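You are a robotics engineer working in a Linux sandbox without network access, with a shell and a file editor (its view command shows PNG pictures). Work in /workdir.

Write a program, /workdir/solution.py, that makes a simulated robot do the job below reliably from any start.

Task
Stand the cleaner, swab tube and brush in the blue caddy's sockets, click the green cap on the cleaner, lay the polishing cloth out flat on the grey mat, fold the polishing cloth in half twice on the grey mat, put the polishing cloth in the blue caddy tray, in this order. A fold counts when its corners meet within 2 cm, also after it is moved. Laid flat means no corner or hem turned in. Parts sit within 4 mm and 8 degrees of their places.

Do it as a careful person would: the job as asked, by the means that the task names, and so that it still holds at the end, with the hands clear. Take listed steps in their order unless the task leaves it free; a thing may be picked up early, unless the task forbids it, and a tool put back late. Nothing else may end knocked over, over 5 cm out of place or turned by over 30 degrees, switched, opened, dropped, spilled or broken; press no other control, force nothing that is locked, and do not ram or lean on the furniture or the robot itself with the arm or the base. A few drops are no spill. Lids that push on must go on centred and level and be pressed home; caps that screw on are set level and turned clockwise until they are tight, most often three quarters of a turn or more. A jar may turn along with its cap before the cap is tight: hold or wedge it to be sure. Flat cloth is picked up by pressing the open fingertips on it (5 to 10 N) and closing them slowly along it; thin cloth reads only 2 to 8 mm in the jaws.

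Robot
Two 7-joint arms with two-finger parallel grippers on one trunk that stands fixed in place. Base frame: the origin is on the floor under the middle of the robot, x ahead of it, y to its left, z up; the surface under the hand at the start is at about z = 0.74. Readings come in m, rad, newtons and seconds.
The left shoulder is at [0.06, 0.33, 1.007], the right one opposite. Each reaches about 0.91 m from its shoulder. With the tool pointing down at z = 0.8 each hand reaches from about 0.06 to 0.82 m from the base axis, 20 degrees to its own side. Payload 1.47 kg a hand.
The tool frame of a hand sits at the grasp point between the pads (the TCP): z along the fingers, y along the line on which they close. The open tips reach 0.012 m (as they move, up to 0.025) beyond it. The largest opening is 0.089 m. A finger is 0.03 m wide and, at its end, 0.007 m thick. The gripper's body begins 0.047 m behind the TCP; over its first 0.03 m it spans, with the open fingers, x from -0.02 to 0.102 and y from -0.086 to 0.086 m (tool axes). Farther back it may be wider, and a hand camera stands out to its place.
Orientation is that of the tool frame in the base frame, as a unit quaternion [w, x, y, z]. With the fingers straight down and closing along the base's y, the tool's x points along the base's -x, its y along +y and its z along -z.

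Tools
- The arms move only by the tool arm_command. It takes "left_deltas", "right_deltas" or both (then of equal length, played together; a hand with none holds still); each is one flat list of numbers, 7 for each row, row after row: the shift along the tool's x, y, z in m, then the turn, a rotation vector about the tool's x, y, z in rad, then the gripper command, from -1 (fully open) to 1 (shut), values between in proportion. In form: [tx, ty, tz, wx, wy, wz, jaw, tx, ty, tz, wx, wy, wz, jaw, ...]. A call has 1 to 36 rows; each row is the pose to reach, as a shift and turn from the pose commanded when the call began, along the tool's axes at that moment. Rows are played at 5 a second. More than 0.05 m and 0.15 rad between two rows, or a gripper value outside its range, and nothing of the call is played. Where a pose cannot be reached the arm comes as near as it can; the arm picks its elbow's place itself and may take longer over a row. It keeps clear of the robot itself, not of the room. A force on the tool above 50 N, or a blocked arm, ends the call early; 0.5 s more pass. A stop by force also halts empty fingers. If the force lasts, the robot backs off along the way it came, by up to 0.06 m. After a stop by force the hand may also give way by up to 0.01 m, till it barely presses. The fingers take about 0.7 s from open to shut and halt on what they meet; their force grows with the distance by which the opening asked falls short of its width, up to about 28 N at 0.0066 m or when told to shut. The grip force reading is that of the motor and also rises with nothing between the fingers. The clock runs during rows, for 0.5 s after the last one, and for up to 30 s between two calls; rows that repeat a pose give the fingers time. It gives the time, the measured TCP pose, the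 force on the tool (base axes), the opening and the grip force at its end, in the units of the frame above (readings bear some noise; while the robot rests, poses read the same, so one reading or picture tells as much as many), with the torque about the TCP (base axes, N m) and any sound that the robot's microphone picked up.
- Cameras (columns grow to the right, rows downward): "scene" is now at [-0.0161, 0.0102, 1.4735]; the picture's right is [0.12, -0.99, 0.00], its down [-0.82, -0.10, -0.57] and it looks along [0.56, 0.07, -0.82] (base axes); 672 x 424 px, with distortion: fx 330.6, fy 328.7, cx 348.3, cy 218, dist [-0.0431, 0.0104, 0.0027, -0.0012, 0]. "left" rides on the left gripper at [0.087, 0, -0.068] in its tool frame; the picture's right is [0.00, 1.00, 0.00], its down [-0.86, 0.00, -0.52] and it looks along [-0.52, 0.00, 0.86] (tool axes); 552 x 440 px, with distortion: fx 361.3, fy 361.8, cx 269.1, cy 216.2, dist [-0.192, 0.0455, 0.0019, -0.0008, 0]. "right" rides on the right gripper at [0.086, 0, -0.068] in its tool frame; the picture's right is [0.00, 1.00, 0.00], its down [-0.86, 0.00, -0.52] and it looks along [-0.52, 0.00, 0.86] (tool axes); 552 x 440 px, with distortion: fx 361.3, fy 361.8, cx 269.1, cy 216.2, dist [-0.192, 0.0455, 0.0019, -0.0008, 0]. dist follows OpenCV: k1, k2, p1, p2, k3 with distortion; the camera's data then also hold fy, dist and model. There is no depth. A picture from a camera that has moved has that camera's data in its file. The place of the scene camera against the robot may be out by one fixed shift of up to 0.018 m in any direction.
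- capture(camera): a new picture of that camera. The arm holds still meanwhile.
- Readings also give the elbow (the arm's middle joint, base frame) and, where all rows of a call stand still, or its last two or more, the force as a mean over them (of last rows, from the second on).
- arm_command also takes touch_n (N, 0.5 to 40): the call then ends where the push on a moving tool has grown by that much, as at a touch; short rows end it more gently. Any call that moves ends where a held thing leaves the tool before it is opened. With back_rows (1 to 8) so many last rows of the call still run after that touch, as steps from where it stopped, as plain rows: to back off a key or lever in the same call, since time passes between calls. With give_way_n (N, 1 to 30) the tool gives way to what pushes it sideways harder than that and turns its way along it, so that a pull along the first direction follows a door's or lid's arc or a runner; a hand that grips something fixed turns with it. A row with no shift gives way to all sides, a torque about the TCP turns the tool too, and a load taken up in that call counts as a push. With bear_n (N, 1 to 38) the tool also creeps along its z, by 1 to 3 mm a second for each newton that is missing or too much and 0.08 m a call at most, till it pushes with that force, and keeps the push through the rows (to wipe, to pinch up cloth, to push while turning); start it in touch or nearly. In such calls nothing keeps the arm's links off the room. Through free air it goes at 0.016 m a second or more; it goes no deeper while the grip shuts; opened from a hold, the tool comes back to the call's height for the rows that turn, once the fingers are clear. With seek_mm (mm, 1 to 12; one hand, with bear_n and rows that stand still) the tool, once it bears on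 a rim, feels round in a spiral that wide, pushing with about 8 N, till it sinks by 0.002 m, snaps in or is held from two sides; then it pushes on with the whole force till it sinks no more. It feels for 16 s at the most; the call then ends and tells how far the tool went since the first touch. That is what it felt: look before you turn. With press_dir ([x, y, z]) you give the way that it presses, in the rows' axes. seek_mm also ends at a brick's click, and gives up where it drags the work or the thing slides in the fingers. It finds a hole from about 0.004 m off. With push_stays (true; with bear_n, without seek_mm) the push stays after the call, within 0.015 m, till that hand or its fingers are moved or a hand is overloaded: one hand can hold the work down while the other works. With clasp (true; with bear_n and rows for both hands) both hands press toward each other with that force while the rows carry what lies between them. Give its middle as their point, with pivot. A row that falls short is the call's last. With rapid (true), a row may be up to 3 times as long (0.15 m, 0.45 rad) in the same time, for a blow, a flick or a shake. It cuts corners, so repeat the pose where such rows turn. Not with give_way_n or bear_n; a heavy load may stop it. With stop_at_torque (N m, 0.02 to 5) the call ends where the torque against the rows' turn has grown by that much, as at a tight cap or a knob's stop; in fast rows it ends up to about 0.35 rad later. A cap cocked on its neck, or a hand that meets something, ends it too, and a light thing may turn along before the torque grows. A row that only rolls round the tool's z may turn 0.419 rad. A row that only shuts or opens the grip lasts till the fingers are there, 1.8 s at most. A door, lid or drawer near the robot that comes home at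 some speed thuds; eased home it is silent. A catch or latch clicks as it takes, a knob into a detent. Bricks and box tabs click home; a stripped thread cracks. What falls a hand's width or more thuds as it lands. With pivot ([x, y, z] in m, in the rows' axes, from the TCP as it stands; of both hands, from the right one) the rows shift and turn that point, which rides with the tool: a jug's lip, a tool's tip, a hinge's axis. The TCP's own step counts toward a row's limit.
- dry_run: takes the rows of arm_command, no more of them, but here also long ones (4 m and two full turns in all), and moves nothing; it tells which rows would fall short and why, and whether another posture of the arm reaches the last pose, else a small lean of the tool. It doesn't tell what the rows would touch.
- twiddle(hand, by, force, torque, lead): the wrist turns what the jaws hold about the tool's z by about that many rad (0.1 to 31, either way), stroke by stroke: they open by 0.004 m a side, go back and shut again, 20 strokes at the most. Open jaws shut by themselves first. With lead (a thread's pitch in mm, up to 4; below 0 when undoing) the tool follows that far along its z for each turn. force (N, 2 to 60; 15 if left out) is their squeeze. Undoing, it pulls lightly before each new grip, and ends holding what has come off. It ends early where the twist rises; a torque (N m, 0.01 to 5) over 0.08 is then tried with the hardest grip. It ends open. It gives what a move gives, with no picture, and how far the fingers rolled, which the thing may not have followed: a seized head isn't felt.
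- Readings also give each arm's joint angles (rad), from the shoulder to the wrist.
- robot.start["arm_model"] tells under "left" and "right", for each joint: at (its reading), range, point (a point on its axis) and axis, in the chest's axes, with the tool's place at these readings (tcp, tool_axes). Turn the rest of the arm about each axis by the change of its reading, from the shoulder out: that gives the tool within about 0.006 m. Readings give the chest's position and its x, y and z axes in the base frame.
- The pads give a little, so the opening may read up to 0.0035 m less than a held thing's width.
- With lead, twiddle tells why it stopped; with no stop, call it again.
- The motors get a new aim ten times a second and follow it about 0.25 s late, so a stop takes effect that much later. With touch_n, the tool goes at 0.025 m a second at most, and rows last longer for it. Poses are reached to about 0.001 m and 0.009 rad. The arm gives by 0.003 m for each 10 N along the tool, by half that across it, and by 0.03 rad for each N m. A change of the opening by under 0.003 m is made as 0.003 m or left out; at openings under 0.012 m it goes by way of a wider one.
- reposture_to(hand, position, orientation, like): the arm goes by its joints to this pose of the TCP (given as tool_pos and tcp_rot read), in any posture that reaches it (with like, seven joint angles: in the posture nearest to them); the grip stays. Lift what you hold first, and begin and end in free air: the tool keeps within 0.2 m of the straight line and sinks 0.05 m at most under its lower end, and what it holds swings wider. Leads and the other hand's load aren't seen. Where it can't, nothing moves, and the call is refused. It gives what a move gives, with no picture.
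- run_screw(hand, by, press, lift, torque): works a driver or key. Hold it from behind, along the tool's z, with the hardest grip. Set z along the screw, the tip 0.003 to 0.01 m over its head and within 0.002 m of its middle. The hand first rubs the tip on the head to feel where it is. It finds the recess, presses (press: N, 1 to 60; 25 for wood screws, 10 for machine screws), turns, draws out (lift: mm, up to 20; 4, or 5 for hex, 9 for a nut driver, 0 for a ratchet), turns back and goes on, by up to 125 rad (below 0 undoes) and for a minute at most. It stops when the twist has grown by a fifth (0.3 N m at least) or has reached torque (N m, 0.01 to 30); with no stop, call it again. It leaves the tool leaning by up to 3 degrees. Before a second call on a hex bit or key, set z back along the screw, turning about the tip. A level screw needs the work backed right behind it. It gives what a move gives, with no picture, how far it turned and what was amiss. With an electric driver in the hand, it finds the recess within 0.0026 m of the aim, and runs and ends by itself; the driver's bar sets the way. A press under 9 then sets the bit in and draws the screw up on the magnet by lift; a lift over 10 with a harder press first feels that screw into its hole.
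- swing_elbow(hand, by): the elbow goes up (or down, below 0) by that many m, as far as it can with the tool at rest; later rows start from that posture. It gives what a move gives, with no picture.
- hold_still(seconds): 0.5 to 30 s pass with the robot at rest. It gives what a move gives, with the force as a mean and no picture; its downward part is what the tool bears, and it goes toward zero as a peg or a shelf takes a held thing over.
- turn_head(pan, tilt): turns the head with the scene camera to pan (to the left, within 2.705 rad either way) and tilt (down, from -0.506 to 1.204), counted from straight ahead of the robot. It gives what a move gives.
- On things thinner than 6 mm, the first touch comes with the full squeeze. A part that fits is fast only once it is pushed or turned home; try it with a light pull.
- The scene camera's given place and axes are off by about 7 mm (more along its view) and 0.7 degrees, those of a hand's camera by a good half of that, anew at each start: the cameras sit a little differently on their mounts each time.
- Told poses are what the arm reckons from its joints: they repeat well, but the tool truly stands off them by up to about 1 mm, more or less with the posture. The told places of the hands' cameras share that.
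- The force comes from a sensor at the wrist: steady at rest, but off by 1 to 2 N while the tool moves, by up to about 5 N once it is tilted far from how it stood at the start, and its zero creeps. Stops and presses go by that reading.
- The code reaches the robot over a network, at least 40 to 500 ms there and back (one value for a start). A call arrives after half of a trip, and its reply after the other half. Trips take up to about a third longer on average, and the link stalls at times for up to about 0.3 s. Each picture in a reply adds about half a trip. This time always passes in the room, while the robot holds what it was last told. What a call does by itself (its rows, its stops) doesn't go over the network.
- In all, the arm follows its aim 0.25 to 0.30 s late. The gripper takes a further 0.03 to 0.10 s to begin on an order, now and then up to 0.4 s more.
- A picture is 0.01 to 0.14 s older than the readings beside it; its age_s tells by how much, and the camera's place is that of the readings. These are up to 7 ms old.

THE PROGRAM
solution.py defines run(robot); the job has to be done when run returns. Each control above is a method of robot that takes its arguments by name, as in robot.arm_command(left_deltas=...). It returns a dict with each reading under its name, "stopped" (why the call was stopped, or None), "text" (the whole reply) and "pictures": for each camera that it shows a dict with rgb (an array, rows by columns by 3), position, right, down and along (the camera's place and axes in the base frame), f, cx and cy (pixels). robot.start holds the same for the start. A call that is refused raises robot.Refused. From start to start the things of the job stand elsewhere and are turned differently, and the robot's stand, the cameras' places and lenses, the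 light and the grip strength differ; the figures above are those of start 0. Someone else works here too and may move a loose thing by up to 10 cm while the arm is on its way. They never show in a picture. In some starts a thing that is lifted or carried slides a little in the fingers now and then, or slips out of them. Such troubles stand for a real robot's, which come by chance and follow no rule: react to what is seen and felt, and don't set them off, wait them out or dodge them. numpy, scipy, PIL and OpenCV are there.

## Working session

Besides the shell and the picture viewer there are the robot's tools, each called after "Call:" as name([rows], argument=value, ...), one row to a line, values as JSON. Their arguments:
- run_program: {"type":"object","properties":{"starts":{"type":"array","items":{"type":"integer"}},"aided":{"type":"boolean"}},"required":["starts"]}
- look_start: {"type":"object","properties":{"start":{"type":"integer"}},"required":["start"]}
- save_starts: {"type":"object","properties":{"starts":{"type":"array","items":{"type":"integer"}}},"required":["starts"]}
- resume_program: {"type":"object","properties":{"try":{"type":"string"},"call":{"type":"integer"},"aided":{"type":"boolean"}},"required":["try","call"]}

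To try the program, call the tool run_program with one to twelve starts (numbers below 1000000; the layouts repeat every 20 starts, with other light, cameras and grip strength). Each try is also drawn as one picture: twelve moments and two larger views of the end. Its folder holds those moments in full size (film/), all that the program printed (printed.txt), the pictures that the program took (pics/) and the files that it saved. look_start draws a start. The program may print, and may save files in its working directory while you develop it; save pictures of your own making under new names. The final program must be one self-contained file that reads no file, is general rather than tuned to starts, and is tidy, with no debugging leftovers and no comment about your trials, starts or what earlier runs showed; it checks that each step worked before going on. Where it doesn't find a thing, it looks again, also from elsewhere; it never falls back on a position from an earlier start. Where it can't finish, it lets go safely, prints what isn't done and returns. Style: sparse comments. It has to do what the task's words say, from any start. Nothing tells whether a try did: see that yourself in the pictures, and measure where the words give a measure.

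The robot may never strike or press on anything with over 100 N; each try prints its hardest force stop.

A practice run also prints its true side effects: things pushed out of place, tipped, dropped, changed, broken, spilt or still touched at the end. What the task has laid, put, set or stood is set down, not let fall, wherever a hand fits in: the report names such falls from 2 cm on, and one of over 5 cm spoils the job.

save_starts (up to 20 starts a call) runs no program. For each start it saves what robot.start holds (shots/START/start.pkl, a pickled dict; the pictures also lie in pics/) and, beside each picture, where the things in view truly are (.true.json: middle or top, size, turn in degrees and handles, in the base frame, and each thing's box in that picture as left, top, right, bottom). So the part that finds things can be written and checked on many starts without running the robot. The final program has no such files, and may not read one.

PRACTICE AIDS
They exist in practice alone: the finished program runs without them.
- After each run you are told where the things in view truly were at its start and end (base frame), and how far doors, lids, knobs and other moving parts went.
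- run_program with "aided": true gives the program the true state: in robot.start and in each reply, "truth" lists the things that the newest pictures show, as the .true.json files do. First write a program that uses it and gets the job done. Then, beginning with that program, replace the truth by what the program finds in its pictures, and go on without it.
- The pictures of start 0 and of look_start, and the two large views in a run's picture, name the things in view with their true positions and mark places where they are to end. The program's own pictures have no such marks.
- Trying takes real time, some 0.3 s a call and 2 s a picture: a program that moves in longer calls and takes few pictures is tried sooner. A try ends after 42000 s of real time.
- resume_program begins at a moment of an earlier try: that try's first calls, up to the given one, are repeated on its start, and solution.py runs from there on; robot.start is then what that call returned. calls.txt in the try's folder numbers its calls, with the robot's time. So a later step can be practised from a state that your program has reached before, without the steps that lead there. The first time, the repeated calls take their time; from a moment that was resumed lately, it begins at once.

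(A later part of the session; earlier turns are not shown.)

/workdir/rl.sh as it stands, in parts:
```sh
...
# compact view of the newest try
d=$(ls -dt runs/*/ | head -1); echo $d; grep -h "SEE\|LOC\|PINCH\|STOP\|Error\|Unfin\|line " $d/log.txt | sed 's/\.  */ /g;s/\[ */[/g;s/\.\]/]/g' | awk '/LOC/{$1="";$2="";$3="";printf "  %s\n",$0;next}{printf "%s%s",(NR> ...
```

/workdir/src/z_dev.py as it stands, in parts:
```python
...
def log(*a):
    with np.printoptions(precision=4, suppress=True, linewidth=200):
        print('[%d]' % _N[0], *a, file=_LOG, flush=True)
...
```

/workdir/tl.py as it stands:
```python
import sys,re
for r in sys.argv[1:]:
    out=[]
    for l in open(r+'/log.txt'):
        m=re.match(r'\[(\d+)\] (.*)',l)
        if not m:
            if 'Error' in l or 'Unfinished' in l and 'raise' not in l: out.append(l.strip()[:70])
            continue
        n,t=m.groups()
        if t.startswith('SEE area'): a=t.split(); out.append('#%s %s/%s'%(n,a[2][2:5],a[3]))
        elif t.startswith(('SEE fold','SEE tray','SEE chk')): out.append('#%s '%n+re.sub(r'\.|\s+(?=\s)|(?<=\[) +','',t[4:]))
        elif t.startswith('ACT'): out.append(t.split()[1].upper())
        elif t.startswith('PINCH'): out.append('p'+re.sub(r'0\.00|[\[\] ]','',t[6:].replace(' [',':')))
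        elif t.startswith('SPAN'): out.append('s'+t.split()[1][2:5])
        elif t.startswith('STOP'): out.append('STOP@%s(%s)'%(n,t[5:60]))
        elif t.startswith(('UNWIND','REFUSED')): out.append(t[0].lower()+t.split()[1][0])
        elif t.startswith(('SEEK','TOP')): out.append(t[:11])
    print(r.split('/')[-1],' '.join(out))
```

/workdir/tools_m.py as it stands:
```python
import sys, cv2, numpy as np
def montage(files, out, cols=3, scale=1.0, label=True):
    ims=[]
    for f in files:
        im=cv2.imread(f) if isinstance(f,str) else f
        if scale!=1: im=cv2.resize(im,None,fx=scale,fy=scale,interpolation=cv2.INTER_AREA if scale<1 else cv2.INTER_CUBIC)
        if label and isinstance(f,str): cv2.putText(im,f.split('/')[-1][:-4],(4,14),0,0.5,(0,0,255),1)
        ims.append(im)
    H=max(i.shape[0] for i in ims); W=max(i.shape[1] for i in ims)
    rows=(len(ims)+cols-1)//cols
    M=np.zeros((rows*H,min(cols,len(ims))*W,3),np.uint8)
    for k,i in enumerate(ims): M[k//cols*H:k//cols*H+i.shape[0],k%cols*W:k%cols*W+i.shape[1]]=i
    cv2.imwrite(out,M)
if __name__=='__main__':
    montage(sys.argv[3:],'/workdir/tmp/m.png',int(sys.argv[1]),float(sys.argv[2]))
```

Call:
run_program(starts=[100,101,102,103,104,105,106,107,108,109,110,111], aided=true)

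```text
start 100: the program ran to its end; ended at 578 s after 214 calls; force stops 0; side effects: none; picture: runs/028_start100/film.png
truly, at the start (base frame, m): screen cleaner middle [0.37, -0.151, 0.791], turned -142.0 degrees; swab tube middle [0.369, -0.209, 0.779], turned -95.0 degrees; dust brush middle [0.379, -0.258, 0.79], turned -109.0 degrees; cleaner cap middle [0.378, -0.349, 0.754], turned -97.0 degrees; polishing cloth middle [0.536, 0.263, 0.756], its own corners [[0.495, 0.224, 0.741], [0.555, 0.179, 0.755], [0.592, 0.328, 0.743], [0.468, 0.287, 0.741]], 27% lying open; grey mat top [0.52, 0.04, 0.74], turned -90.0 degrees; blue caddy tray top [0.525, -0.265, 0.744], turned -90.0 degrees; cleaning caddy middle [0.553, -0.265, 0.756], turned -90.0 degrees; dead battery middle [0.416, 0.438, 0.742], turned -90.0 degrees; coil plate middle [0.555, 0.52, 0.743], turned -90.0 degrees; connector bracket middle [0.625, 0.52, 0.742], turned -90.0 degrees; smartphone cover middle [0.435, 0.52, 0.744], turned -90.0 degrees; bench supply middle [0.546, -0.53, 0.81], turned -90.0 degrees
truly, at the end (base frame, m): screen cleaner middle [0.654, -0.197, 0.795], turned 133.0 degrees; swab tube middle [0.654, -0.266, 0.783], turned 79.0 degrees; dust brush middle [0.655, -0.329, 0.794], turned -131.0 degrees; cleaner cap middle [0.654, -0.197, 0.837], turned -105.0 degrees; polishing cloth middle [0.513, -0.26, 0.749], its own corners [[0.437, -0.2, 0.745], [0.442, -0.193, 0.757], [0.443, -0.189, 0.752], [0.447, -0.186, 0.745]], 27% lying open; grey mat top [0.52, 0.04, 0.74], turned -90.0 degrees; blue caddy tray top [0.526, -0.264, 0.744], turned -90.0 degrees; dead battery middle [0.416, 0.438, 0.742], turned -90.0 degrees; smartphone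 cover middle [0.435, 0.52, 0.744], turned -90.0 degrees; bench supply middle [0.546, -0.53, 0.81], turned -90.0 degrees; cleaning caddy middle [0.554, -0.264, 0.756], turned -90.0 degrees; coil plate middle [0.555, 0.52, 0.743], turned -90.0 degrees; red test lead middle [0.38, -0.566, 0.743]; black test lead middle [0.275, -0.566, 0.743]; connector bracket middle [0.625, 0.52, 0.742], turned -90.0 degrees; new battery middle [0.426, 0.775, 0.754], turned -90.0 degrees

start 101: the program ran to its end; ended at 1046 s after 328 calls; force stops 0; side effects: none; picture: runs/028_start101/film.png
truly, at the start (base frame, m): screen cleaner middle [0.389, -0.086, 0.791], turned -120.0 degrees; swab tube middle [0.371, -0.373, 0.779], turned -76.0 degrees; dust brush middle [0.379, -0.426, 0.79], turned -94.0 degrees; cleaner cap middle [0.375, -0.236, 0.754], turned -48.0 degrees; polishing cloth middle [0.466, 0.209, 0.756], its own corners [[0.438, 0.166, 0.741], [0.502, 0.13, 0.755], [0.538, 0.319, 0.741], [0.4, 0.211, 0.743]], 27% lying open; grey mat top [0.52, -0.01, 0.74], turned -90.0 degrees; blue caddy tray top [0.525, -0.315, 0.744], turned -90.0 degrees; cleaning caddy middle [0.553, -0.315, 0.756], turned -90.0 degrees
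truly, at the end (base frame, m): screen cleaner middle [0.647, -0.238, 0.795], turned -121.0 degrees; swab tube middle [0.649, -0.307, 0.783], turned 94.0 degrees; dust brush middle [0.65, -0.371, 0.794], turned -98.0 degrees; cleaner cap middle [0.647, -0.238, 0.838], turned -38.0 degrees; polishing cloth middle [0.514, -0.308, 0.748], its own corners [[0.454, -0.234, 0.748], [0.444, -0.237, 0.746], [0.439, -0.24, 0.745], [0.453, -0.235, 0.753]], 26% lying open; grey mat top [0.52, -0.01, 0.74], turned -90.0 degrees; blue caddy tray top [0.521, -0.307, 0.744], turned -89.0 degrees; dead battery middle [0.416, 0.388, 0.742], turned -90.0 degrees; smartphone cover middle [0.435, 0.47, 0.744], turned -90.0 degrees; bench supply middle [0.546, -0.58, 0.81], turned -90.0 degrees; cleaning caddy middle [0.549, -0.306, 0.756], turned -89.0 degrees; coil plate middle [0.555, 0.47, 0.743], turned -90.0 degrees; red test lead middle [0.38, -0.616, 0.743]; black test lead middle [0.275, -0.616, 0.743]; connector bracket middle [0.625, 0.47, 0.742], turned -90.0 degrees; new battery middle [0.426, 0.725, 0.754], turned -90.0 degrees

start 102: the program ran to its end; ended at 450 s after 193 calls; force stops 0; side effects: none; picture: runs/028_start102/film.png
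truly, at the start (base frame, m): screen cleaner middle [0.334, -0.077, 0.791], turned -174.0 degrees; swab tube middle [0.319, 0.024, 0.779], turned 59.0 degrees; dust brush middle [0.353, -0.272, 0.79], turned -119.0 degrees; cleaner cap middle [0.386, -0.15, 0.754], turned 160.0 degrees; polishing cloth middle [0.481, 0.357, 0.756], its own corners [[0.452, 0.328, 0.741], [0.505, 0.28, 0.752], [0.574, 0.447, 0.741], [0.433, 0.388, 0.741]], 25% lying open; grey mat top [0.52, 0.14, 0.74], turned -90.0 degrees; blue caddy tray top [0.525, -0.165, 0.744], turned -90.0 degrees; cleaning caddy middle [0.553, -0.165, 0.756], turned -90.0 degrees; bench supply middle [0.545, -0.43, 0.81], turned -90.0 degrees; dead battery middle [0.417, 0.538, 0.742], turned -90.0 degrees; red test lead middle [0.38, -0.467, 0.743]; smartphone cover middle [0.435, 0.62, 0.744], turned -90.0 degrees
truly, at the end (base frame, m): screen cleaner middle [0.653, -0.098, 0.795], turned -164.0 degrees; swab tube middle [0.653, -0.168, 0.783], turned 41.0 degrees; dust brush middle [0.653, -0.23, 0.794], turned -121.0 degrees; cleaner cap middle [0.653, -0.098, 0.837], turned 160.0 degrees; polishing cloth middle [0.517, -0.162, 0.748], its own corners [[0.443, -0.097, 0.745], [0.455, -0.084, 0.745], [0.452, -0.083, 0.746], [0.449, -0.093, 0.75]], 27% lying open; grey mat top [0.52, 0.14, 0.74], turned -90.0 degrees; blue caddy tray top [0.525, -0.164, 0.744], turned -90.0 degrees; dead battery middle [0.417, 0.538, 0.742], turned -90.0 degrees; smartphone cover middle [0.435, 0.62, 0.744], turned -90.0 degrees; bench supply middle [0.545, -0.43, 0.81], turned -90.0 degrees; cleaning caddy middle [0.553, -0.164, 0.756], turned -90.0 degrees; coil plate middle [0.555, 0.62, 0.743], turned -90.0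 degrees; red test lead middle [0.38, -0.467, 0.743]; black test lead middle [0.275, -0.466, 0.743]; connector bracket middle [0.625, 0.62, 0.742], turned -90.0 degrees; new battery middle [0.427, 0.875, 0.754], turned -90.0 degrees

start 103: the program ran to its end; ended at 714 s after 237 calls; force stops 0; side effects: none; picture: runs/028_start103/film.png
truly, at the start (base frame, m): screen cleaner middle [0.314, -0.329, 0.791], turned 24.0 degrees; swab tube middle [0.331, -0.442, 0.779], turned 94.0 degrees; dust brush middle [0.327, -0.396, 0.79], turned -88.0 degrees; cleaner cap middle [0.274, -0.435, 0.754], turned 124.0 degrees; polishing cloth middle [0.501, 0.234, 0.756], its own corners [[0.453, 0.215, 0.741], [0.491, 0.149, 0.754], [0.616, 0.293, 0.741], [0.463, 0.289, 0.741]], 26% lying open; grey mat top [0.47, -0.01, 0.74], turned -90.0 degrees; blue caddy tray top [0.475, -0.315, 0.744], turned -90.0 degrees; black banana plug middle [0.247, -0.763, 0.746], turned -180.0 degrees; black test lead middle [0.225, -0.616, 0.743]; black banana plug middle [0.203, -0.763, 0.746], turned -180.0 degrees; red banana plug middle [0.308, -0.763, 0.746], turned -180.0 degrees; red test lead middle [0.33, -0.616, 0.743]; red banana plug middle [0.352, -0.763, 0.746], turned -180.0 degrees; bench supply middle [0.496, -0.58, 0.81], turned -90.0 degrees; bench meter middle [0.5, -0.75, 0.79], turned -90.0 degrees; dead battery middle [0.366, 0.388, 0.742], turned -90.0 degrees
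truly, at the end (base frame, m): screen cleaner middle [0.604, -0.248, 0.795], turned -60.0 degrees; swab tube middle [0.605, -0.317, 0.783], turned 59.0 degrees; dust brush middle [0.604, -0.38, 0.794], turned -62.0 degrees; cleaner cap middle [0.604, -0.248, 0.837], turned 128.0 degrees; polishing cloth middle [0.462, -0.311, 0.749], its own corners [[0.38, -0.266, 0.76], [0.392, -0.243, 0.745], [0.398, -0.235, 0.746], [0.396, -0.237, 0.758]], 27% lying open; grey mat top [0.47, -0.01, 0.74], turned -90.0 degrees; blue caddy tray top [0.476, -0.314, 0.744], turned -90.0 degrees; dead battery middle [0.366, 0.388, 0.742], turned -90.0 degrees; smartphone cover middle [0.385, 0.47, 0.744], turned -90.0 degrees; bench supply middle [0.496, -0.58, 0.81], turned -90.0 degrees; cleaning caddy middle [0.504, -0.314, 0.756], turned -90.0 degrees; coil plate middle [0.505, 0.47, 0.743], turned -90.0 degrees; connector bracket middle [0.575, 0.47, 0.742], turned -90.0 degrees; red test lead middle [0.33, -0.616, 0.743]; black test lead middle [0.225, -0.616, 0.743]; bench meter middle [0.5, -0.75, 0.79], turned -90.0 degrees

start 104: the program ran to its end; ended at 536 s after 193 calls; force stops 0; side effects: none; picture: runs/028_start104/film.png
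truly, at the start (base frame, m): screen cleaner middle [0.359, -0.248, 0.791], turned 18.0 degrees; swab tube middle [0.356, -0.167, 0.779], turned -74.0 degrees; dust brush middle [0.331, -0.349, 0.79], turned -80.0 degrees; cleaner cap middle [0.369, -0.304, 0.754], turned 9.0 degrees; polishing cloth middle [0.563, 0.293, 0.757], its own corners [[0.515, 0.271, 0.741], [0.558, 0.207, 0.742], [0.631, 0.341, 0.741], [0.507, 0.336, 0.741]], 25% lying open; grey mat top [0.52, 0.04, 0.74], turned -90.0 degrees; blue caddy tray top [0.525, -0.265, 0.744], turned -90.0 degrees; cleaning caddy middle [0.553, -0.265, 0.756], turned -90.0 degrees
truly, at the end (base frame, m): screen cleaner middle [0.654, -0.202, 0.795], turned -102.0 degrees; swab tube middle [0.652, -0.271, 0.783], turned -70.0 degrees; dust brush middle [0.649, -0.334, 0.794], turned -44.0 degrees; cleaner cap middle [0.654, -0.202, 0.837], turned 2.0 degrees; polishing cloth middle [0.514, -0.263, 0.748], its own corners [[0.445, -0.19, 0.747], [0.446, -0.189, 0.748], [0.443, -0.191, 0.751], [0.446, -0.197, 0.745]], 26% lying open; grey mat top [0.52, 0.04, 0.74], turned -90.0 degrees; blue caddy tray top [0.524, -0.263, 0.744], turned -92.0 degrees; dead battery middle [0.416, 0.438, 0.742], turned -90.0 degrees; smartphone cover middle [0.435, 0.52, 0.744], turned -90.0 degrees; bench supply middle [0.546, -0.53, 0.81], turned -90.0 degrees; cleaning caddy middle [0.552, -0.264, 0.756], turned -92.0 degrees; coil plate middle [0.555, 0.52, 0.743], turned -90.0 degrees; red test lead middle [0.38, -0.566, 0.743]; black test lead middle [0.275, -0.566, 0.743]; connector bracket middle [0.625, 0.52, 0.742], turned -90.0 degrees; new battery middle [0.426, 0.775, 0.754], turned -90.0 degrees

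start 105: the program ran to its end; ended at 675 s after 251 calls; force stops 0; side effects: none; picture: runs/028_start105/film.png
truly, at the start (base frame, m): screen cleaner middle [0.325, -0.28, 0.791], turned -158.0 degrees; swab tube middle [0.302, -0.218, 0.779], turned -124.0 degrees; dust brush middle [0.33, -0.348, 0.79], turned -97.0 degrees; cleaner cap middle [0.314, -0.416, 0.754], turned 96.0 degrees; polishing cloth middle [0.446, 0.241, 0.756], its own corners [[0.394, 0.224, 0.741], [0.415, 0.157, 0.748], [0.576, 0.285, 0.741], [0.393, 0.288, 0.741]], 29% lying open; grey mat top [0.47, -0.01, 0.74], turned -90.0 degrees; blue caddy tray top [0.475, -0.315, 0.744], turned -90.0 degrees; cleaning caddy middle [0.503, -0.315, 0.756], turned -90.0 degrees; bench supply middle [0.496, -0.58, 0.81], turned -90.0 degrees; dead battery middle [0.366, 0.388, 0.742], turned -90.0 degrees; red test lead middle [0.33, -0.616, 0.743]; coil plate middle [0.505, 0.47, 0.743], turned -90.0 degrees; smartphone cover middle [0.385, 0.47, 0.744], turned -90.0 degrees
truly, at the end (base frame, m): screen cleaner middle [0.602, -0.249, 0.795], turned -102.0 degrees; swab tube middle [0.602, -0.318, 0.783], turned -118.0 degrees; dust brush middle [0.603, -0.381, 0.794], turned -114.0 degrees; cleaner cap middle [0.602, -0.249, 0.837], turned -109.0 degrees; polishing cloth middle [0.463, -0.311, 0.748], its own corners [[0.395, -0.248, 0.745], [0.397, -0.238, 0.745], [0.393, -0.237, 0.746], [0.392, -0.241, 0.752]], 27% lying open; grey mat top [0.47, -0.01, 0.74], turned -90.0 degrees; blue caddy tray top [0.475, -0.315, 0.744], turned -90.0 degrees; dead battery middle [0.366, 0.388, 0.742], turned -90.0 degrees; smartphone cover middle [0.385, 0.47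, 0.744], turned -90.0 degrees; bench supply middle [0.496, -0.58, 0.81], turned -90.0 degrees; cleaning caddy middle [0.503, -0.315, 0.756], turned -90.0 degrees; coil plate middle [0.505, 0.47, 0.743], turned -90.0 degrees; connector bracket middle [0.575, 0.47, 0.742], turned -90.0 degrees; red test lead middle [0.33, -0.616, 0.743]; black test lead middle [0.225, -0.616, 0.743]; new battery middle [0.376, 0.725, 0.754], turned -90.0 degrees

start 106: the program ran to its end; ended at 647 s after 220 calls; force stops 0; side effects: none; picture: runs/028_start106/film.png
truly, at the start (base frame, m): screen cleaner middle [0.353, -0.292, 0.791], turned -147.0 degrees; swab tube middle [0.329, -0.114, 0.779], turned 2.0 degrees; dust brush middle [0.339, -0.352, 0.79], turned -95.0 degrees; cleaner cap middle [0.351, -0.198, 0.754], turned 52.0 degrees; polishing cloth middle [0.564, 0.255, 0.757], its own corners [[0.529, 0.235, 0.741], [0.561, 0.177, 0.751], [0.685, 0.326, 0.741], [0.515, 0.292, 0.747]], 24% lying open; grey mat top [0.52, 0.04, 0.74], turned -90.0 degrees; blue caddy tray top [0.525, -0.265, 0.744], turned -90.0 degrees; cleaning caddy middle [0.553, -0.265, 0.756], turned -90.0 degrees; dead battery middle [0.416, 0.438, 0.742], turned -90.0 degrees; bench supply middle [0.546, -0.53, 0.81], turned -90.0 degrees; smartphone cover middle [0.435, 0.52, 0.744], turned -90.0 degrees; coil plate middle [0.555, 0.52, 0.743], turned -90.0 degrees; connector bracket middle [0.625, 0.52, 0.742], turned -90.0 degrees; red test lead middle [0.38, -0.566, 0.743]
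truly, at the end (base frame, m): screen cleaner middle [0.654, -0.197, 0.795], turned 146.0 degrees; swab tube middle [0.655, -0.266, 0.783], turned -40.0 degrees; dust brush middle [0.655, -0.328, 0.794], turned -96.0 degrees; cleaner cap middle [0.654, -0.197, 0.837], turned 7.0 degrees; polishing cloth middle [0.517, -0.266, 0.748], its own corners [[0.451, -0.199, 0.745], [0.45, -0.207, 0.761], [0.449, -0.192, 0.749], [0.453, -0.189, 0.745]], 26% lying open; grey mat top [0.52, 0.04, 0.74], turned -90.0 degrees; blue caddy tray top [0.526, -0.264, 0.744], turned -90.0 degrees; dead battery middle [0.416, 0.438, 0.742], turned -90.0 degrees; smartphone cover middle [0.435, 0.52, 0.744], turned -90.0 degrees; bench supply middle [0.546, -0.53, 0.81], turned -90.0 degrees; cleaning caddy middle [0.554, -0.264, 0.756], turned -90.0 degrees; coil plate middle [0.555, 0.52, 0.743], turned -90.0 degrees; red test lead middle [0.38, -0.566, 0.743]; black test lead middle [0.275, -0.566, 0.743]; connector bracket middle [0.625, 0.52, 0.742], turned -90.0 degrees; new battery middle [0.426, 0.775, 0.754], turned -90.0 degrees

start 107: the program ran to its end; ended at 949 s after 309 calls; force stops 0; side effects: none; picture: runs/028_start107/film.png
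truly, at the start (base frame, m): screen cleaner middle [0.435, -0.113, 0.791], turned -132.0 degrees; swab tube middle [0.382, -0.188, 0.779], turned -85.0 degrees; dust brush middle [0.441, -0.308, 0.79], turned -93.0 degrees; cleaner cap middle [0.435, -0.177, 0.754], turned -52.0 degrees; polishing cloth middle [0.584, 0.313, 0.757], its own corners [[0.542, 0.283, 0.741], [0.589, 0.221, 0.754], [0.686, 0.385, 0.741], [0.533, 0.351, 0.749]], 26% lying open; grey mat top [0.57, 0.09, 0.74], turned -90.0 degrees; blue caddy tray top [0.575, -0.215, 0.744], turned -90.0 degrees; cleaning caddy middle [0.603, -0.215, 0.756], turned -90.0 degrees; dead battery middle [0.466, 0.488, 0.742], turned -90.0 degrees
truly, at the end (base frame, m): screen cleaner middle [0.693, -0.145, 0.795], turned 145.0 degrees; swab tube middle [0.695, -0.214, 0.783], turned -160.0 degrees; dust brush middle [0.698, -0.277, 0.794], turned -90.0 degrees; cleaner cap middle [0.693, -0.145, 0.837], turned -52.0 degrees; polishing cloth middle [0.62, 0.1, 0.745], its own corners [[0.609, -0.097, 0.747], [0.482, 0.161, 0.741], [0.635, 0.238, 0.748], [0.544, 0.068, 0.754]], 53% lying open; grey mat top [0.57, 0.09, 0.74], turned -90.0 degrees; blue caddy tray top [0.568, -0.215, 0.744], turned -88.0 degrees; dead battery middle [0.466, 0.488, 0.742], turned -90.0 degrees; smartphone cover middle [0.485, 0.57, 0.744], turned -90.0 degrees; bench supply middle [0.596, -0.48, 0.81], turned -90.0 degrees; black test lead middle [0.325, -0.516, 0.743]; red test lead middle [0.43, -0.516, 0.743]; cleaning caddy middle [0.596, -0.214, 0.756], turned -88.0 degrees; coil plate middle [0.605, 0.57, 0.743], turned -90.0 degrees; connector bracket middle [0.675, 0.57, 0.742], turned -90.0 degrees
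Stopped, because the cloth is not laid flat. Not done: lay the cloth flat, fold it twice and put it in the tray.

start 108: the program ran to its end; ended at 434 s after 188 calls; force stops 0; side effects: none; picture: runs/028_start108/film.png
truly, at the start (base frame, m): screen cleaner middle [0.36, -0.214, 0.791], turned -105.0 degrees; swab tube middle [0.37, -0.386, 0.779], turned -115.0 degrees; dust brush middle [0.391, -0.314, 0.79], turned -104.0 degrees; cleaner cap middle [0.335, -0.276, 0.754], turned -22.0 degrees; polishing cloth middle [0.533, 0.274, 0.757], its own corners [[0.48, 0.249, 0.741], [0.52, 0.183, 0.76], [0.663, 0.321, 0.741], [0.492, 0.326, 0.759]], 28% lying open; grey mat top [0.52, 0.04, 0.74], turned -90.0 degrees; blue caddy tray top [0.525, -0.265, 0.744], turned -90.0 degrees; cleaning caddy middle [0.553, -0.265, 0.756], turned -90.0 degrees; dead battery middle [0.416, 0.438, 0.742], turned -90.0 degrees; bench supply middle [0.546, -0.53, 0.81], turned -90.0 degrees
truly, at the end (base frame, m): screen cleaner middle [0.652, -0.197, 0.795], turned -159.0 degrees; swab tube middle [0.652, -0.266, 0.783], turned -122.0 degrees; dust brush middle [0.653, -0.329, 0.794], turned -146.0 degrees; cleaner cap middle [0.652, -0.197, 0.837], turned -73.0 degrees; polishing cloth middle [0.513, -0.258, 0.748], its own corners [[0.446, -0.185, 0.747], [0.447, -0.19, 0.745], [0.444, -0.189, 0.749], [0.445, -0.184, 0.748]], 26% lying open; grey mat top [0.52, 0.04, 0.74], turned -90.0 degrees; blue caddy tray top [0.524, -0.263, 0.744], turned -90.0 degrees; dead battery middle [0.416, 0.438, 0.742], turned -90.0 degrees; smartphone cover middle [0.435, 0.52, 0.744], turned -90.0 degrees; bench supply middle [0.546, -0.53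, 0.81], turned -90.0 degrees; cleaning caddy middle [0.552, -0.263, 0.756], turned -90.0 degrees; coil plate middle [0.555, 0.52, 0.743], turned -90.0 degrees; red test lead middle [0.38, -0.566, 0.743]; black test lead middle [0.275, -0.566, 0.743]; connector bracket middle [0.625, 0.52, 0.742], turned -90.0 degrees; new battery middle [0.426, 0.775, 0.754], turned -90.0 degrees

start 109: the program ran to its end; ended at 459 s after 188 calls; force stops 0; side effects: none; picture: runs/028_start109/film.png
truly, at the start (base frame, m): screen cleaner middle [0.386, -0.17, 0.791], turned -119.0 degrees; swab tube middle [0.34, -0.36, 0.779], turned 8.0 degrees; dust brush middle [0.347, -0.302, 0.79], turned -75.0 degrees; cleaner cap middle [0.37, -0.23, 0.754], turned 20.0 degrees; polishing cloth middle [0.462, 0.274, 0.757], its own corners [[0.43, 0.241, 0.741], [0.48, 0.194, 0.757], [0.569, 0.355, 0.741], [0.412, 0.306, 0.744]], 26% lying open; grey mat top [0.52, 0.04, 0.74], turned -90.0 degrees; blue caddy tray top [0.525, -0.265, 0.744], turned -90.0 degrees; cleaning caddy middle [0.553, -0.265, 0.756], turned -90.0 degrees; bench supply middle [0.546, -0.53, 0.81], turned -90.0 degrees
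truly, at the end (base frame, m): screen cleaner middle [0.648, -0.193, 0.795], turned 168.0 degrees; swab tube middle [0.648, -0.261, 0.783], turned 10.0 degrees; dust brush middle [0.647, -0.325, 0.794], turned -76.0 degrees; cleaner cap middle [0.648, -0.193, 0.837], turned 19.0 degrees; polishing cloth middle [0.509, -0.257, 0.748], its own corners [[0.438, -0.186, 0.747], [0.44, -0.192, 0.745], [0.442, -0.188, 0.75], [0.439, -0.185, 0.749]], 27% lying open; grey mat top [0.52, 0.04, 0.74], turned -90.0 degrees; blue caddy tray top [0.52, -0.258, 0.744], turned -90.0 degrees; dead battery middle [0.416, 0.438, 0.742], turned -90.0 degrees; smartphone cover middle [0.435, 0.52, 0.744], turned -90.0 degrees; bench supply middle [0.546, -0.53, 0.81], turned -90.0 degrees; cleaning caddy middle [0.548, -0.258, 0.756], turned -90.0 degrees; coil plate middle [0.555, 0.52, 0.743], turned -90.0 degrees; red test lead middle [0.38, -0.566, 0.743]; black test lead middle [0.275, -0.566, 0.743]; connector bracket middle [0.625, 0.52, 0.742], turned -90.0 degrees; new battery middle [0.426, 0.775, 0.754], turned -90.0 degrees

start 110: the program ran to its end; ended at 646 s after 234 calls; force stops 0; side effects: none; picture: runs/028_start110/film.png
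truly, at the start (base frame, m): screen cleaner middle [0.313, -0.189, 0.791], turned -40.0 degrees; swab tube middle [0.374, -0.369, 0.779], turned -124.0 degrees; dust brush middle [0.374, -0.463, 0.79], turned -110.0 degrees; cleaner cap middle [0.351, -0.26, 0.754], turned -159.0 degrees; polishing cloth middle [0.486, 0.166, 0.757], its own corners [[0.439, 0.134, 0.741], [0.491, 0.079, 0.754], [0.604, 0.237, 0.741], [0.433, 0.212, 0.741]], 28% lying open; grey mat top [0.52, -0.06, 0.74], turned -90.0 degrees; blue caddy tray top [0.525, -0.365, 0.744], turned -90.0 degrees; cleaning caddy middle [0.553, -0.365, 0.756], turned -90.0 degrees
truly, at the end (base frame, m): screen cleaner middle [0.655, -0.295, 0.795], turned -11.0 degrees; swab tube middle [0.655, -0.364, 0.783], turned -101.0 degrees; dust brush middle [0.655, -0.427, 0.794], turned -103.0 degrees; cleaner cap middle [0.655, -0.295, 0.837], turned -180.0 degrees; polishing cloth middle [0.515, -0.356, 0.748], its own corners [[0.44, -0.292, 0.754], [0.448, -0.283, 0.75], [0.448, -0.282, 0.746], [0.445, -0.287, 0.745]], 27% lying open; grey mat top [0.52, -0.06, 0.74], turned -90.0 degrees; blue caddy tray top [0.527, -0.36, 0.744], turned -90.0 degrees; dead battery middle [0.416, 0.338, 0.742], turned -90.0 degrees; smartphone cover middle [0.435, 0.42, 0.744], turned -90.0 degrees; bench supply middle [0.546, -0.63, 0.81], turned -90.0 degrees; cleaning caddy middle [0.555, -0.36, 0.756], turned -90.0 degrees; coil plate middle [0.555, 0.42, 0.743], turned -90.0 degrees; red test lead middle [0.38, -0.666, 0.743]; black test lead middle [0.275, -0.666, 0.743]; connector bracket middle [0.625, 0.42, 0.742], turned -90.0 degrees; new battery middle [0.426, 0.675, 0.754], turned -90.0 degrees

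start 111: the program ran to its end; ended at 585 s after 221 calls; force stops 0; side effects: none; picture: runs/028_start111/film.png
truly, at the start (base frame, m): screen cleaner middle [0.384, -0.105, 0.791], turned 7.0 degrees; swab tube middle [0.303, -0.317, 0.779], turned 147.0 degrees; dust brush middle [0.368, -0.298, 0.79], turned -90.0 degrees; cleaner cap middle [0.373, -0.205, 0.754], turned -6.0 degrees; polishing cloth middle [0.522, 0.344, 0.755], its own corners [[0.475, 0.299, 0.741], [0.54, 0.257, 0.748], [0.593, 0.444, 0.741], [0.457, 0.37, 0.743]], 28% lying open; grey mat top [0.52, 0.09, 0.74], turned -90.0 degrees; blue caddy tray top [0.525, -0.215, 0.744], turned -90.0 degrees; cleaning caddy middle [0.553, -0.215, 0.756], turned -90.0 degrees; bench supply middle [0.546, -0.48, 0.81], turned -90.0 degrees; dead battery middle [0.416, 0.488, 0.742], turned -90.0 degrees; red test lead middle [0.38, -0.516, 0.743]
truly, at the end (base frame, m): screen cleaner middle [0.649, -0.144, 0.795], turned 6.0 degrees; swab tube middle [0.65, -0.213, 0.783], turned 76.0 degrees; dust brush middle [0.651, -0.277, 0.794], turned -87.0 degrees; cleaner cap middle [0.649, -0.144, 0.837], turned -2.0 degrees; polishing cloth middle [0.511, -0.209, 0.748], its own corners [[0.44, -0.14, 0.75], [0.443, -0.144, 0.745], [0.446, -0.137, 0.747], [0.442, -0.135, 0.749]], 26% lying open; grey mat top [0.52, 0.09, 0.74], turned -90.0 degrees; blue caddy tray top [0.522, -0.212, 0.744], turned -89.0 degrees; dead battery middle [0.416, 0.488, 0.742], turned -90.0 degrees; smartphone cover middle [0.435, 0.57, 0.744], turned -90.0 degrees; bench supply middle [0.546, -0.48, 0.81], turned -90.0 degrees; cleaning caddy middle [0.55, -0.211, 0.756], turned -89.0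 degrees; coil plate middle [0.555, 0.57, 0.743], turned -90.0 degrees; red test lead middle [0.38, -0.516, 0.743]; black test lead middle [0.275, -0.516, 0.743]; connector bracket middle [0.625, 0.57, 0.742], turned -90.0 degrees; new battery middle [0.426, 0.825, 0.754], turned -90.0 degrees
```

```bash
cd /workdir; python tl.py runs/028_* | cut -c1-1000
```

```text
028_start100 ul SEEK -0.000 #111 023/0.27 OPEN p0:4 p0:23 s229 #128 037/0.44 OPEN p0:23 p0:32 s211 #145 063/0.74 HEM p0:23,23 s256 #155 071/0.81 WIPE #161 084/0.95 SMOOTH #170 086/0.98 p0:23,23 s247 #182 fold1 G7 150x298 a440 p0:44 #189 fold-tent G8 171x280 a381 pmid:52 pend:52 #199 fold2 G23 151x157 a227 pscoop:4 pin:4 #211 tray G17 151x154 a225
028_start101 SEEK -9.999 SEEK -9.999 TOP 0.00099 #115 023/0.27 OPEN p0:24 p0:21 s230 #132 045/0.54 HEM p0:24,32 s253 #142 046/0.54 OPEN p0:24 p0:0.0 ul #159 032/0.38 OPEN p0:28 p0:24 s211 ur #178 046/0.53 OPEN p0:24 p0:24 s235 #195 064/0.74 HEM ul p0:21,24 s264 #207 072/0.83 WIPE #213 072/0.81 WIPE ul #221 073/0.83 HEM p0:18,32 s263 ur #233 065/0.75 WIPE ul #241 066/0.77 WIPE #247 063/0.72 OPEN p0:24 p0:84 s234 #264 074/0.85 WIPE #270 083/0.95 SMOOTH #279 086/0.99 SHIFT #284 085/0.98 p0:24,28 s247 #296 fold1 G8 150x300 a440 p0:32 #303 fold-tent G6 166x287 a389 pmid:32 pend:32 #313 fold2 G27 155x157 a227 pscoop:32 pin:38 #325 tray G17 151x155 a224
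028_start102 ul SEEK 0.0002 #111 021/0.25 OPEN p0:24 p0:36 s229 #128 049/0.58 HEM p0:24,24 s216 #138 070/0.81 WIPE #144 085/0.98 SHIFT #149 086/0.99 p0:24,24 s246 #161 fold1 G7 150x301 a440 p0:4 #168 fold-tent G7 168x271 a380 pmid:4 pend:36 #178 fold2 G24 152x158 a229 pscoop:32 pin:32 #190 tray G18 150x159 a228
028_start103 ur #111 021/0.26 OPEN p0:27 p0:2 s218 #128 040/0.48 OPEN p0:24 p0:32 s217 #145 055/0.64 OPEN p0:36 p0:2 s251 ur #164 058/0.68 HEM p0:24,24 s251 #174 072/0.84 WIPE #180 085/0.99 WIPE #186 086/1.0 SHIFT ur #193 086/0.98 p0:24,24 s247 #205 fold1 G6 149x297 a437 p0:6 #212 fold-tent G7 171x279 a389 pmid:56 pend:56 #222 fold2 G18 151x152 a224 pscoop:48 pin:48 #234 tray G38 154x162 a231
028_start104 SEEK -0.000 SEEK 0.0 [0 ur SEEK -0.000 #114 021/0.25 OPEN p0:36 p1:27 s213 #133 045/0.52 HEM p0:24,27 s262 #143 074/0.84 WIPE #149 086/0.97 p0:24,24 s249 #161 fold1 G9 151x300 a446 p0:4 #168 fold-tent G10 174x279 a392 pmid:4 pend:4 #178 fold2 G19 153x157 a230 pscoop:56 pin:56 #190 tray G9 151x153 a226
028_start105 ur SEEK 0.0 [- #130 025/0.29 OPEN p0:25 p0:2 s246 #147 051/0.59 HEM p0:25,25 s256 ur #159 072/0.85 WIPE #165 078/0.89 SMOOTH #174 077/0.89 HEM p0:25,25 s241 #184 068/0.79 WIPE ul #192 078/0.91 WIPE #198 086/0.99 SHIFT ur #205 086/0.99 p0:25,25 s247 #217 fold1 G7 149x300 a442 p0:4 #224 fold-tent G7 169x266 a378 pmid:4 pend:4 #234 fold2 G15 154x156 a227 ul pscoop:4 pin:4 #248 tray G11 153x154 a227
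028_start106 #109 020/0.24 OPEN ul p0:23 p0:23 s271 #128 049/0.59 HEM p1:26,2 s241 #140 065/0.75 WIPE #146 076/0.88 WIPE #152 085/0.98 HEM p0:23,23 s250 #162 073/0.84 WIPE #168 074/0.85 WIPE #174 084/0.96 p0:23,23 s241 #186 fold1 G14 150x298 a439 p0:4 #193 fold-tent G15 171x274 a382 pmid:4 pend:36 #203 fold2 G23 152x157 a226 ul pscoop:33 pin:4 #217 tray G24 151x153 a224
028_start107 ul SEEK -0.000 SEEK -0.000 #113 023/0.26 OPEN p0:27 p0:2 s264 #130 049/0.59 HEM p0:24,24 s218 #140 067/0.78 WIPE #146 074/0.86 WIPE #152 083/0.97 SMOOTH #161 085/0.99 SHIFT #166 085/1.0 p0:24,24 s243 #178 fold1 G15 149x305 a433 REDO #180 043/0.51 OPEN p0:2 p0:24 s214 #197 038/0.45 OPEN p0:24 p0:24 s232 #214 054/0.63 HEM p0:24,24 s184 #224 063/0.74 HEM p0:24,24 s254 #234 071/0.82 WIPE #240 083/0.96 SMOOTH STOP@243(press None) #245 084/0.96 HEM p0:24,24 s245 #255 072/0.83 WIPE #261 084/0.97 SMOOTH STOP@264(press None) #268 046/0.54 OPEN p1:32 p0:24 s212 ur #289 039/0.46 OPEN ul p0:24 p0:2 s256 #308 045/0.53
028_start108 ur SEEK 0.0023 #111 024/0.28 OPEN p0:23 p0:23 s227 #128 049/0.57 HEM p0:23,23 s259 #138 071/0.82 WIPE #144 086/0.98 p0:23,23 s250 #156 fold1 G8 149x300 a440 p0:44 #163 fold-tent G8 169x268 a380 pmid:39 pend:39 #173 fold2 G12 156x156 a230 pscoop:44 pin:44 #185 tray G7 152x153 a227
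028_start109 SEEK 0.0005 SEEK -0.001 #111 022/0.26 OPEN p0:24 p0:24 s230 #128 048/0.57 HEM p0:24,24 s260 #138 073/0.85 WIPE #144 086/1.0 p0:24,24 s249 #156 fold1 G7 150x299 a438 p0:4 #163 fold-tent G6 169x268 a379 pmid:4 pend:4 #173 fold2 G17 148x154 a222 pscoop:56 pin:48 #185 tray G8 150x153 a224
028_start110 ur SEEK -0.002 #112 024/0.28 OPEN p0:23 p0:2 s231 ur #131 041/0.49 OPEN p0:23 p0:23 s211 #148 057/0.67 HEM p0:2,2 s177 #158 066/0.77 WIPE #164 078/0.92 WIPE ur #172 079/0.91 HEM ul p0:23,23 s259 #184 071/0.82 WIPE #190 085/0.97 p0:23,23 s245 #202 fold1 G5 151x300 a439 p0:4 #209 fold-tent G5 172x273 a384 pmid:52 pend:52 #219 fold2 G18 154x158 a231 pscoop:44 pin:48 #231 tray G15 153x154 a229
028_start111 SEEK -0.000 #112 023/0.28 OPEN p0:23 p0:15 s224 #129 044/0.52 OPEN p0:27 p0:23 s248 ur #150 047/0.55 HEM p0:23,23 s248 #160 068/0.8 WIPE #166 078/0.9 WIPE #172 086/0.99 SHIFT #177 087/1.0 p0:23,23 s244 #189 fold1 G10 150x298 a441 p0:42 #196 fold-tent G9 173x268 a377 pmid:57 pend:42 #206 fold2 G18 151x156 a227 pscoop:53 pin:53 #218 tray G10 151x152 a224
```

```bash
cd /workdir && cat > tmp/loc.py <<'E'
import sys,re,ast,numpy as np
for r in sys.argv[1:]:
    order=None
    for l in open(r+'/log.txt'):
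        m=re.match(r'\[(\d+)\] LOC (\S+) (\[\[.*\]\]) \[(.*)\]',l)
        if not m: continue
        P=np.c_[np.array(ast.literal_eval(m.group(3))),np.array(m.group(4).split(),float)].astype(int); tag=m.group(2)
        if tag=='fold1':
            R=np.argsort(P[:,1]); r_,l_=sorted(R[:2],key=lambda k:P[k,2]),sorted(R[2:],key=lambda k:P[k,2]); P1=P
            order=[l_[0],l_[1],r_[0],r_[1]]
            print(r.split('_')[-1],'f1 L',(P[l_[1]]-P[l_[0]])[:2],P[l_,2],'R',(P[r_[1]]-P[r_[0]])[:2],P[r_,2],end='')
        elif tag!='fold-tent' and order:
            Q=P[order]; c=Q[:,:2].mean(0); print('\n    ',tag,' '.join('%s(%3d,%3d,%2d)'%(n,*(q[:2]-c),q[2]) for n,q in zip(('Llo','Lhi','Rlo','Rhi'),Q)),end='')
    print()
E
python tmp/loc.py runs/028_*; python tv.py 4 0.1 0.00065 $(for s in 100 101 102 103 104 105 106 108 109 110 111; do n=$(grep "SEE fold2" runs/028_start$s/log.txt | sed 's/\].*//;s/\[//'); ls runs/028_start$s/v$n*; done) runs/028_start103/v234*
```

```text
start100 f1 L [-3 -3] [ 6 12] R [-1  0] [1 3]
     fold2 Llo(  3,  7, 7) Lhi( -2, -1,14) Rlo(  6,  5, 1) Rhi( -8,-11, 1)
     tray Llo(  0,  3,12) Lhi(  0, -1,17) Rlo(  4,  6, 5) Rhi( -5, -8, 5)
start101 f1 L [-3 -1] [1 4] R [-2 -2] [ 4 11]
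     fold2 Llo( 10,  7, 1) Lhi(  3,  3,10) Rlo( -2, -2, 1) Rhi(-11, -7, 1)
     tray Llo(  6,  2, 8) Lhi(  5,  1,13) Rlo( -3,  0, 6) Rhi( -8, -3, 5)
start102 f1 L [-2 -7] [1 2] R [-4 -3] [1 2]
     fold2 Llo(  3,  7, 2) Lhi(  0,  0, 6) Rlo(  5,  3, 1) Rhi( -9,-12, 1)
     tray Llo(  2,  6, 6) Lhi(  0, -3,10) Rlo(  5,  5, 5) Rhi( -6, -7, 5)
start103 f1 L [-5  1] [ 9 11] R [-4  4] [1 4]
     fold2 Llo(  3,  2,13) Lhi( -3,  0,14) Rlo(  4,  4, 2) Rhi( -4, -8, 1)
     tray Llo(  4,  8,18) Lhi(-11,-20,20) Rlo(  6, 10, 6) Rhi(  0,  2, 5)
start104 f1 L [-1  1] [1 3] R [-2  8] [1 2]
     fold2 Llo(  3,  7, 3) Lhi( -3,  2, 7) Rlo(  1,  2, 2) Rhi( -1,-11, 1)
     tray Llo(  1,  2, 8) Lhi( -2,  0,11) Rlo(  0,  1, 7) Rhi(  1, -5, 5)
start105 f1 L [-3 -3] [1 3] R [-2 -3] [1 7]
     fold2 Llo( -1,  5, 1) Lhi( -3,  2, 6) Rlo(  4,  3, 1) Rhi(  0,-10, 1)
     tray Llo( -1,  4, 6) Lhi( -2,  0,12) Rlo(  2,  3, 5) Rhi(  0, -7, 5)
start106 f1 L [ 0 -9] [ 3 14] R [0 3] [ 3 10]
     fold2 Llo(  0,  9, 4) Lhi(  0, -4,15) Rlo(  3,  8, 1) Rhi( -3,-13, 1)
     tray Llo( -1,  4, 9) Lhi(  0,-10,21) Rlo(  2,  7, 5) Rhi(  0, -2, 5)
start107 f1 L [ -5 -14] [1 4] R [-5 14] [1 1]
start108 f1 L [1 2] [1 2] R [-4  7] [1 2]
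     fold2 Llo(  0,  5, 4) Lhi( -4, -2, 4) Rlo(  2,  3, 2) Rhi(  2, -5, 1)
     tray Llo(  0,  3, 8) Lhi( -1, -2, 9) Rlo(  0,  2, 7) Rhi(  1, -3, 5)
start109 f1 L [ 3 -1] [1 3] R [-3  6] [1 2]
     fold2 Llo(  1,  6, 3) Lhi(  1,  1, 5) Rlo(  0,  2, 2) Rhi( -2, -9, 1)
     tray Llo(  0,  2, 9) Lhi(  2,  0,10) Rlo( -1,  1, 7) Rhi(  0, -4, 5)
start110 f1 L [-4  2] [1 1] R [-4  3] [6 7]
     fold2 Llo(  5,  6, 7) Lhi( -6, -1, 5) Rlo(  4,  4, 1) Rhi( -3, -8, 1)
     tray Llo(  2,  3,10) Lhi( -5, -6,14) Rlo(  2,  4, 6) Rhi(  0, -1, 5)
start111 f1 L [-2 -1] [1 2] R [-3  9] [1 2]
     fold2 Llo(  1,  7, 4) Lhi( -4,  0, 5) Rlo(  5,  2, 3) Rhi( -1, -9, 1)
     tray Llo(  0,  4, 9) Lhi( -2, -1,10) Rlo(  3,  2, 7) Rhi(  0, -5, 5)
```

View /workdir/tmp/m.png

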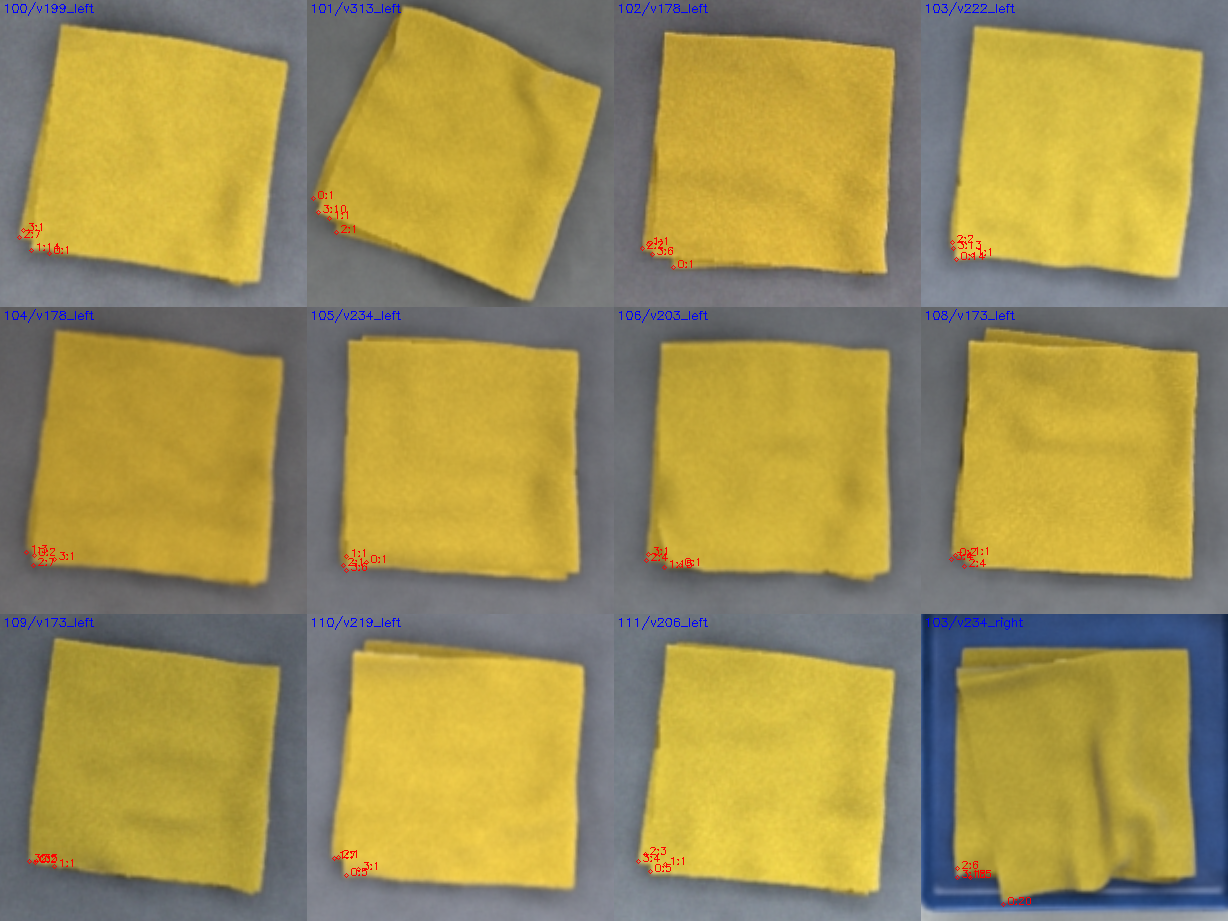

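```bash
cd /workdir && grep -h "LOC\|PINCH" runs/025_start16/log.txt runs/026_start16/log.txt | cut -c1-120; grep -n "" runs/028_start103/log.txt | sed -n '/SEE fold2/,$p' | cut -c1-190 | tail -22; for s in 102 100 106; do grep "MAT\|CADDY" runs/028_start$s/log.txt | cut -c1-200 | sed -n '1p;$p'; done
```

```text
[2] LOC fold1 [[-96, -131], [-95, -123], [-98, 160], [-97, 164]]
[7] LOC fold1s [[-100, -143], [-93, -138], [-103, 146], [-100, 153]]
[10] PINCH 0 [0.0039]
[14] LOC fold-tent [[-81, -129], [-74, -122], [-85, 132], [-81, 138]]
[17] PINCH mid [0.0043]
[21] PINCH end [0.0039]
[24] LOC fold2 [[-58, 37], [-60, 28], [-66, 32], [-56, 42]]
[28] PINCH 0.0101
[32] LOC tray [[-67, -221], [-66, -227], [-85, -249], [-65, -219]]
[2] LOC fold2 [[-58, 37], [-60, 28], [-66, 32], [-56, 42]]
[5] PINCH stow [0.0023]
[6] LOC held [[-50, 42], [-53, 33], [-64, 22], [-47, 46]]
[8] LOC in [[-67, -217], [-66, -223], [-67, -245], [-62, -215]]
[11] LOC tray [[-67, -216], [-66, -223], [-67, -242], [-63, -214]]
362:[224] CLOSE fold2
363:[225]   . l t687 r3935 [ 0.38   0.372  1.019  2.696 -0.002 -0.002  0.089] w 0.0887 F [ 0.7 -0.9 -0.2]   
364:[225]   . r t687 r3935 [ 0.484 -0.311  1.067 -3.144  0.332  0.004  0.089] w 0.0884 F [ 0.2 -0.2 -0.1]   
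365:[226]   pic right [[0.4, 0.028, 0.754], [0.399, 0.019, 0.741], [0.408, 0.032, 0.742], [0.407, 0.03, 0.753]] 0.26 0.762
366:[226] CADDY [ 0.5009 -0.3109] 0.0 [0.504, -0.314, 0.756]
367:[227]   . r t692 r3950 [ 0.458 -0.121  0.776 -3.256  0.017  0.163  0.027] w 0.0275 F [0.2 0.  0.4]   
368:[228]   . r t694 r3975 [ 0.459 -0.119  0.768 -3.258  0.019  0.159  0.027] w 0.0275 F [-3.1 -0.7  7.4] {'bear_n': 8}  
369:[229]   . r t697 r4024 [ 0.464 -0.107  0.766 -3.256  0.028  0.179  0.   ] w 0.0053 F [-0.2 -2.7 13.6]   
370:[230]   . r t698 r4052 [ 0.46  -0.107  0.783 -3.254  0.02   0.175  0.   ] w 0.0048 F [ 0.1  0.4 -0.1]   
371:[230] PINCH scoop [0.0048]
372:[231]   . r t702 r4106 [ 0.465 -0.37   0.778 -3.138  0.     0.     0.   ] w 0.0048 F [-0.1  1.   0.2]   
373:[231] PINCH in [0.0048]
374:[232]   . r t704 r4145 [ 0.465 -0.37   0.798 -3.14   0.002 -0.002  0.034] w 0.0337 F [ 0.1  0.3 -0.2]   
375:[233]   . r t707 r4152 [ 0.467 -0.312  1.109 -3.133  0.309  0.003  0.089] w 0.0884 F [ 0.2 -0.1  0. ]   
376:[234]   pic right [[0.38, -0.266, 0.76], [0.392, -0.243, 0.745], [0.398, -0.235, 0.746], [0.396, -0.237, 0.758]] 0.27 0.769
377:[234] LOC tray [[-91, -257], [-79, -234], [-73, -226], [-75, -228]] [20.  5.  6. 18.]
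378:[234] SEE tray G38 154x162 a231
379:[235]   . r t710 r4159 [ 0.395 -0.253  0.86  -3.136  0.13   0.     0.089] w 0.0884 F [0.4 0.  0.1]   
380:[236]   pic right [[0.38, -0.266, 0.76], [0.392, -0.243, 0.745], [0.398, -0.235, 0.746], [0.396, -0.237, 0.758]] 0.27 0.769
381:[236] CLOSE tray
382:[237]   . l t714 r4167 [ 0.379  0.371  1.02   2.706  0.005 -0.003  0.089] w 0.0887 F [ 0.3 -0.8  0. ]   
383:[237]   . r t714 r4167 [ 0.38  -0.39   1.021 -2.704 -0.004 -0.001  0.089] w 0.0884 F [ 0.  -0.1  0.4]   
[22] MAT [0.5194 0.1401] 0.7402002449985301 -0.001179725973743449 [ 0.0004  0.0002 -0.0079  0.0053  0.0019 -0.0032] [ 0.0012 -0.0005  0.0021 -0.0014  0.0056  0.0045] -0.21900000000000003 [np.float64(-
[182] CADDY [ 0.5507 -0.1611] 0.0 [0.553, -0.164, 0.756]
[22] MAT [0.5203 0.0404] 0.739700244997795 0.002435697312354374 [-0.0002  0.0008 -0.0009 -0.0037 -0.0027 -0.0044] [ 0.0008  0.0003 -0.0019 -0.0017  0.0041  0.0049] -0.21900000000000003 [np.float64(-0.
[203] CADDY [ 0.5507 -0.2618] 0.0 [0.554, -0.264, 0.756]
[21] MAT [0.5207 0.0392] 0.74000004899951 0.0047342717140389885 [-0.0004  0.0018 -0.0081  0.001  -0.0019 -0.0049] [ 0.0059  0.0035  0.0029 -0.0056  0.0033 -0.0086] -0.21900000000000003 [np.float64(-0.
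[209] CADDY [ 0.5521 -0.2632] 0.026179938779914945 [0.554, -0.264, 0.756]
```

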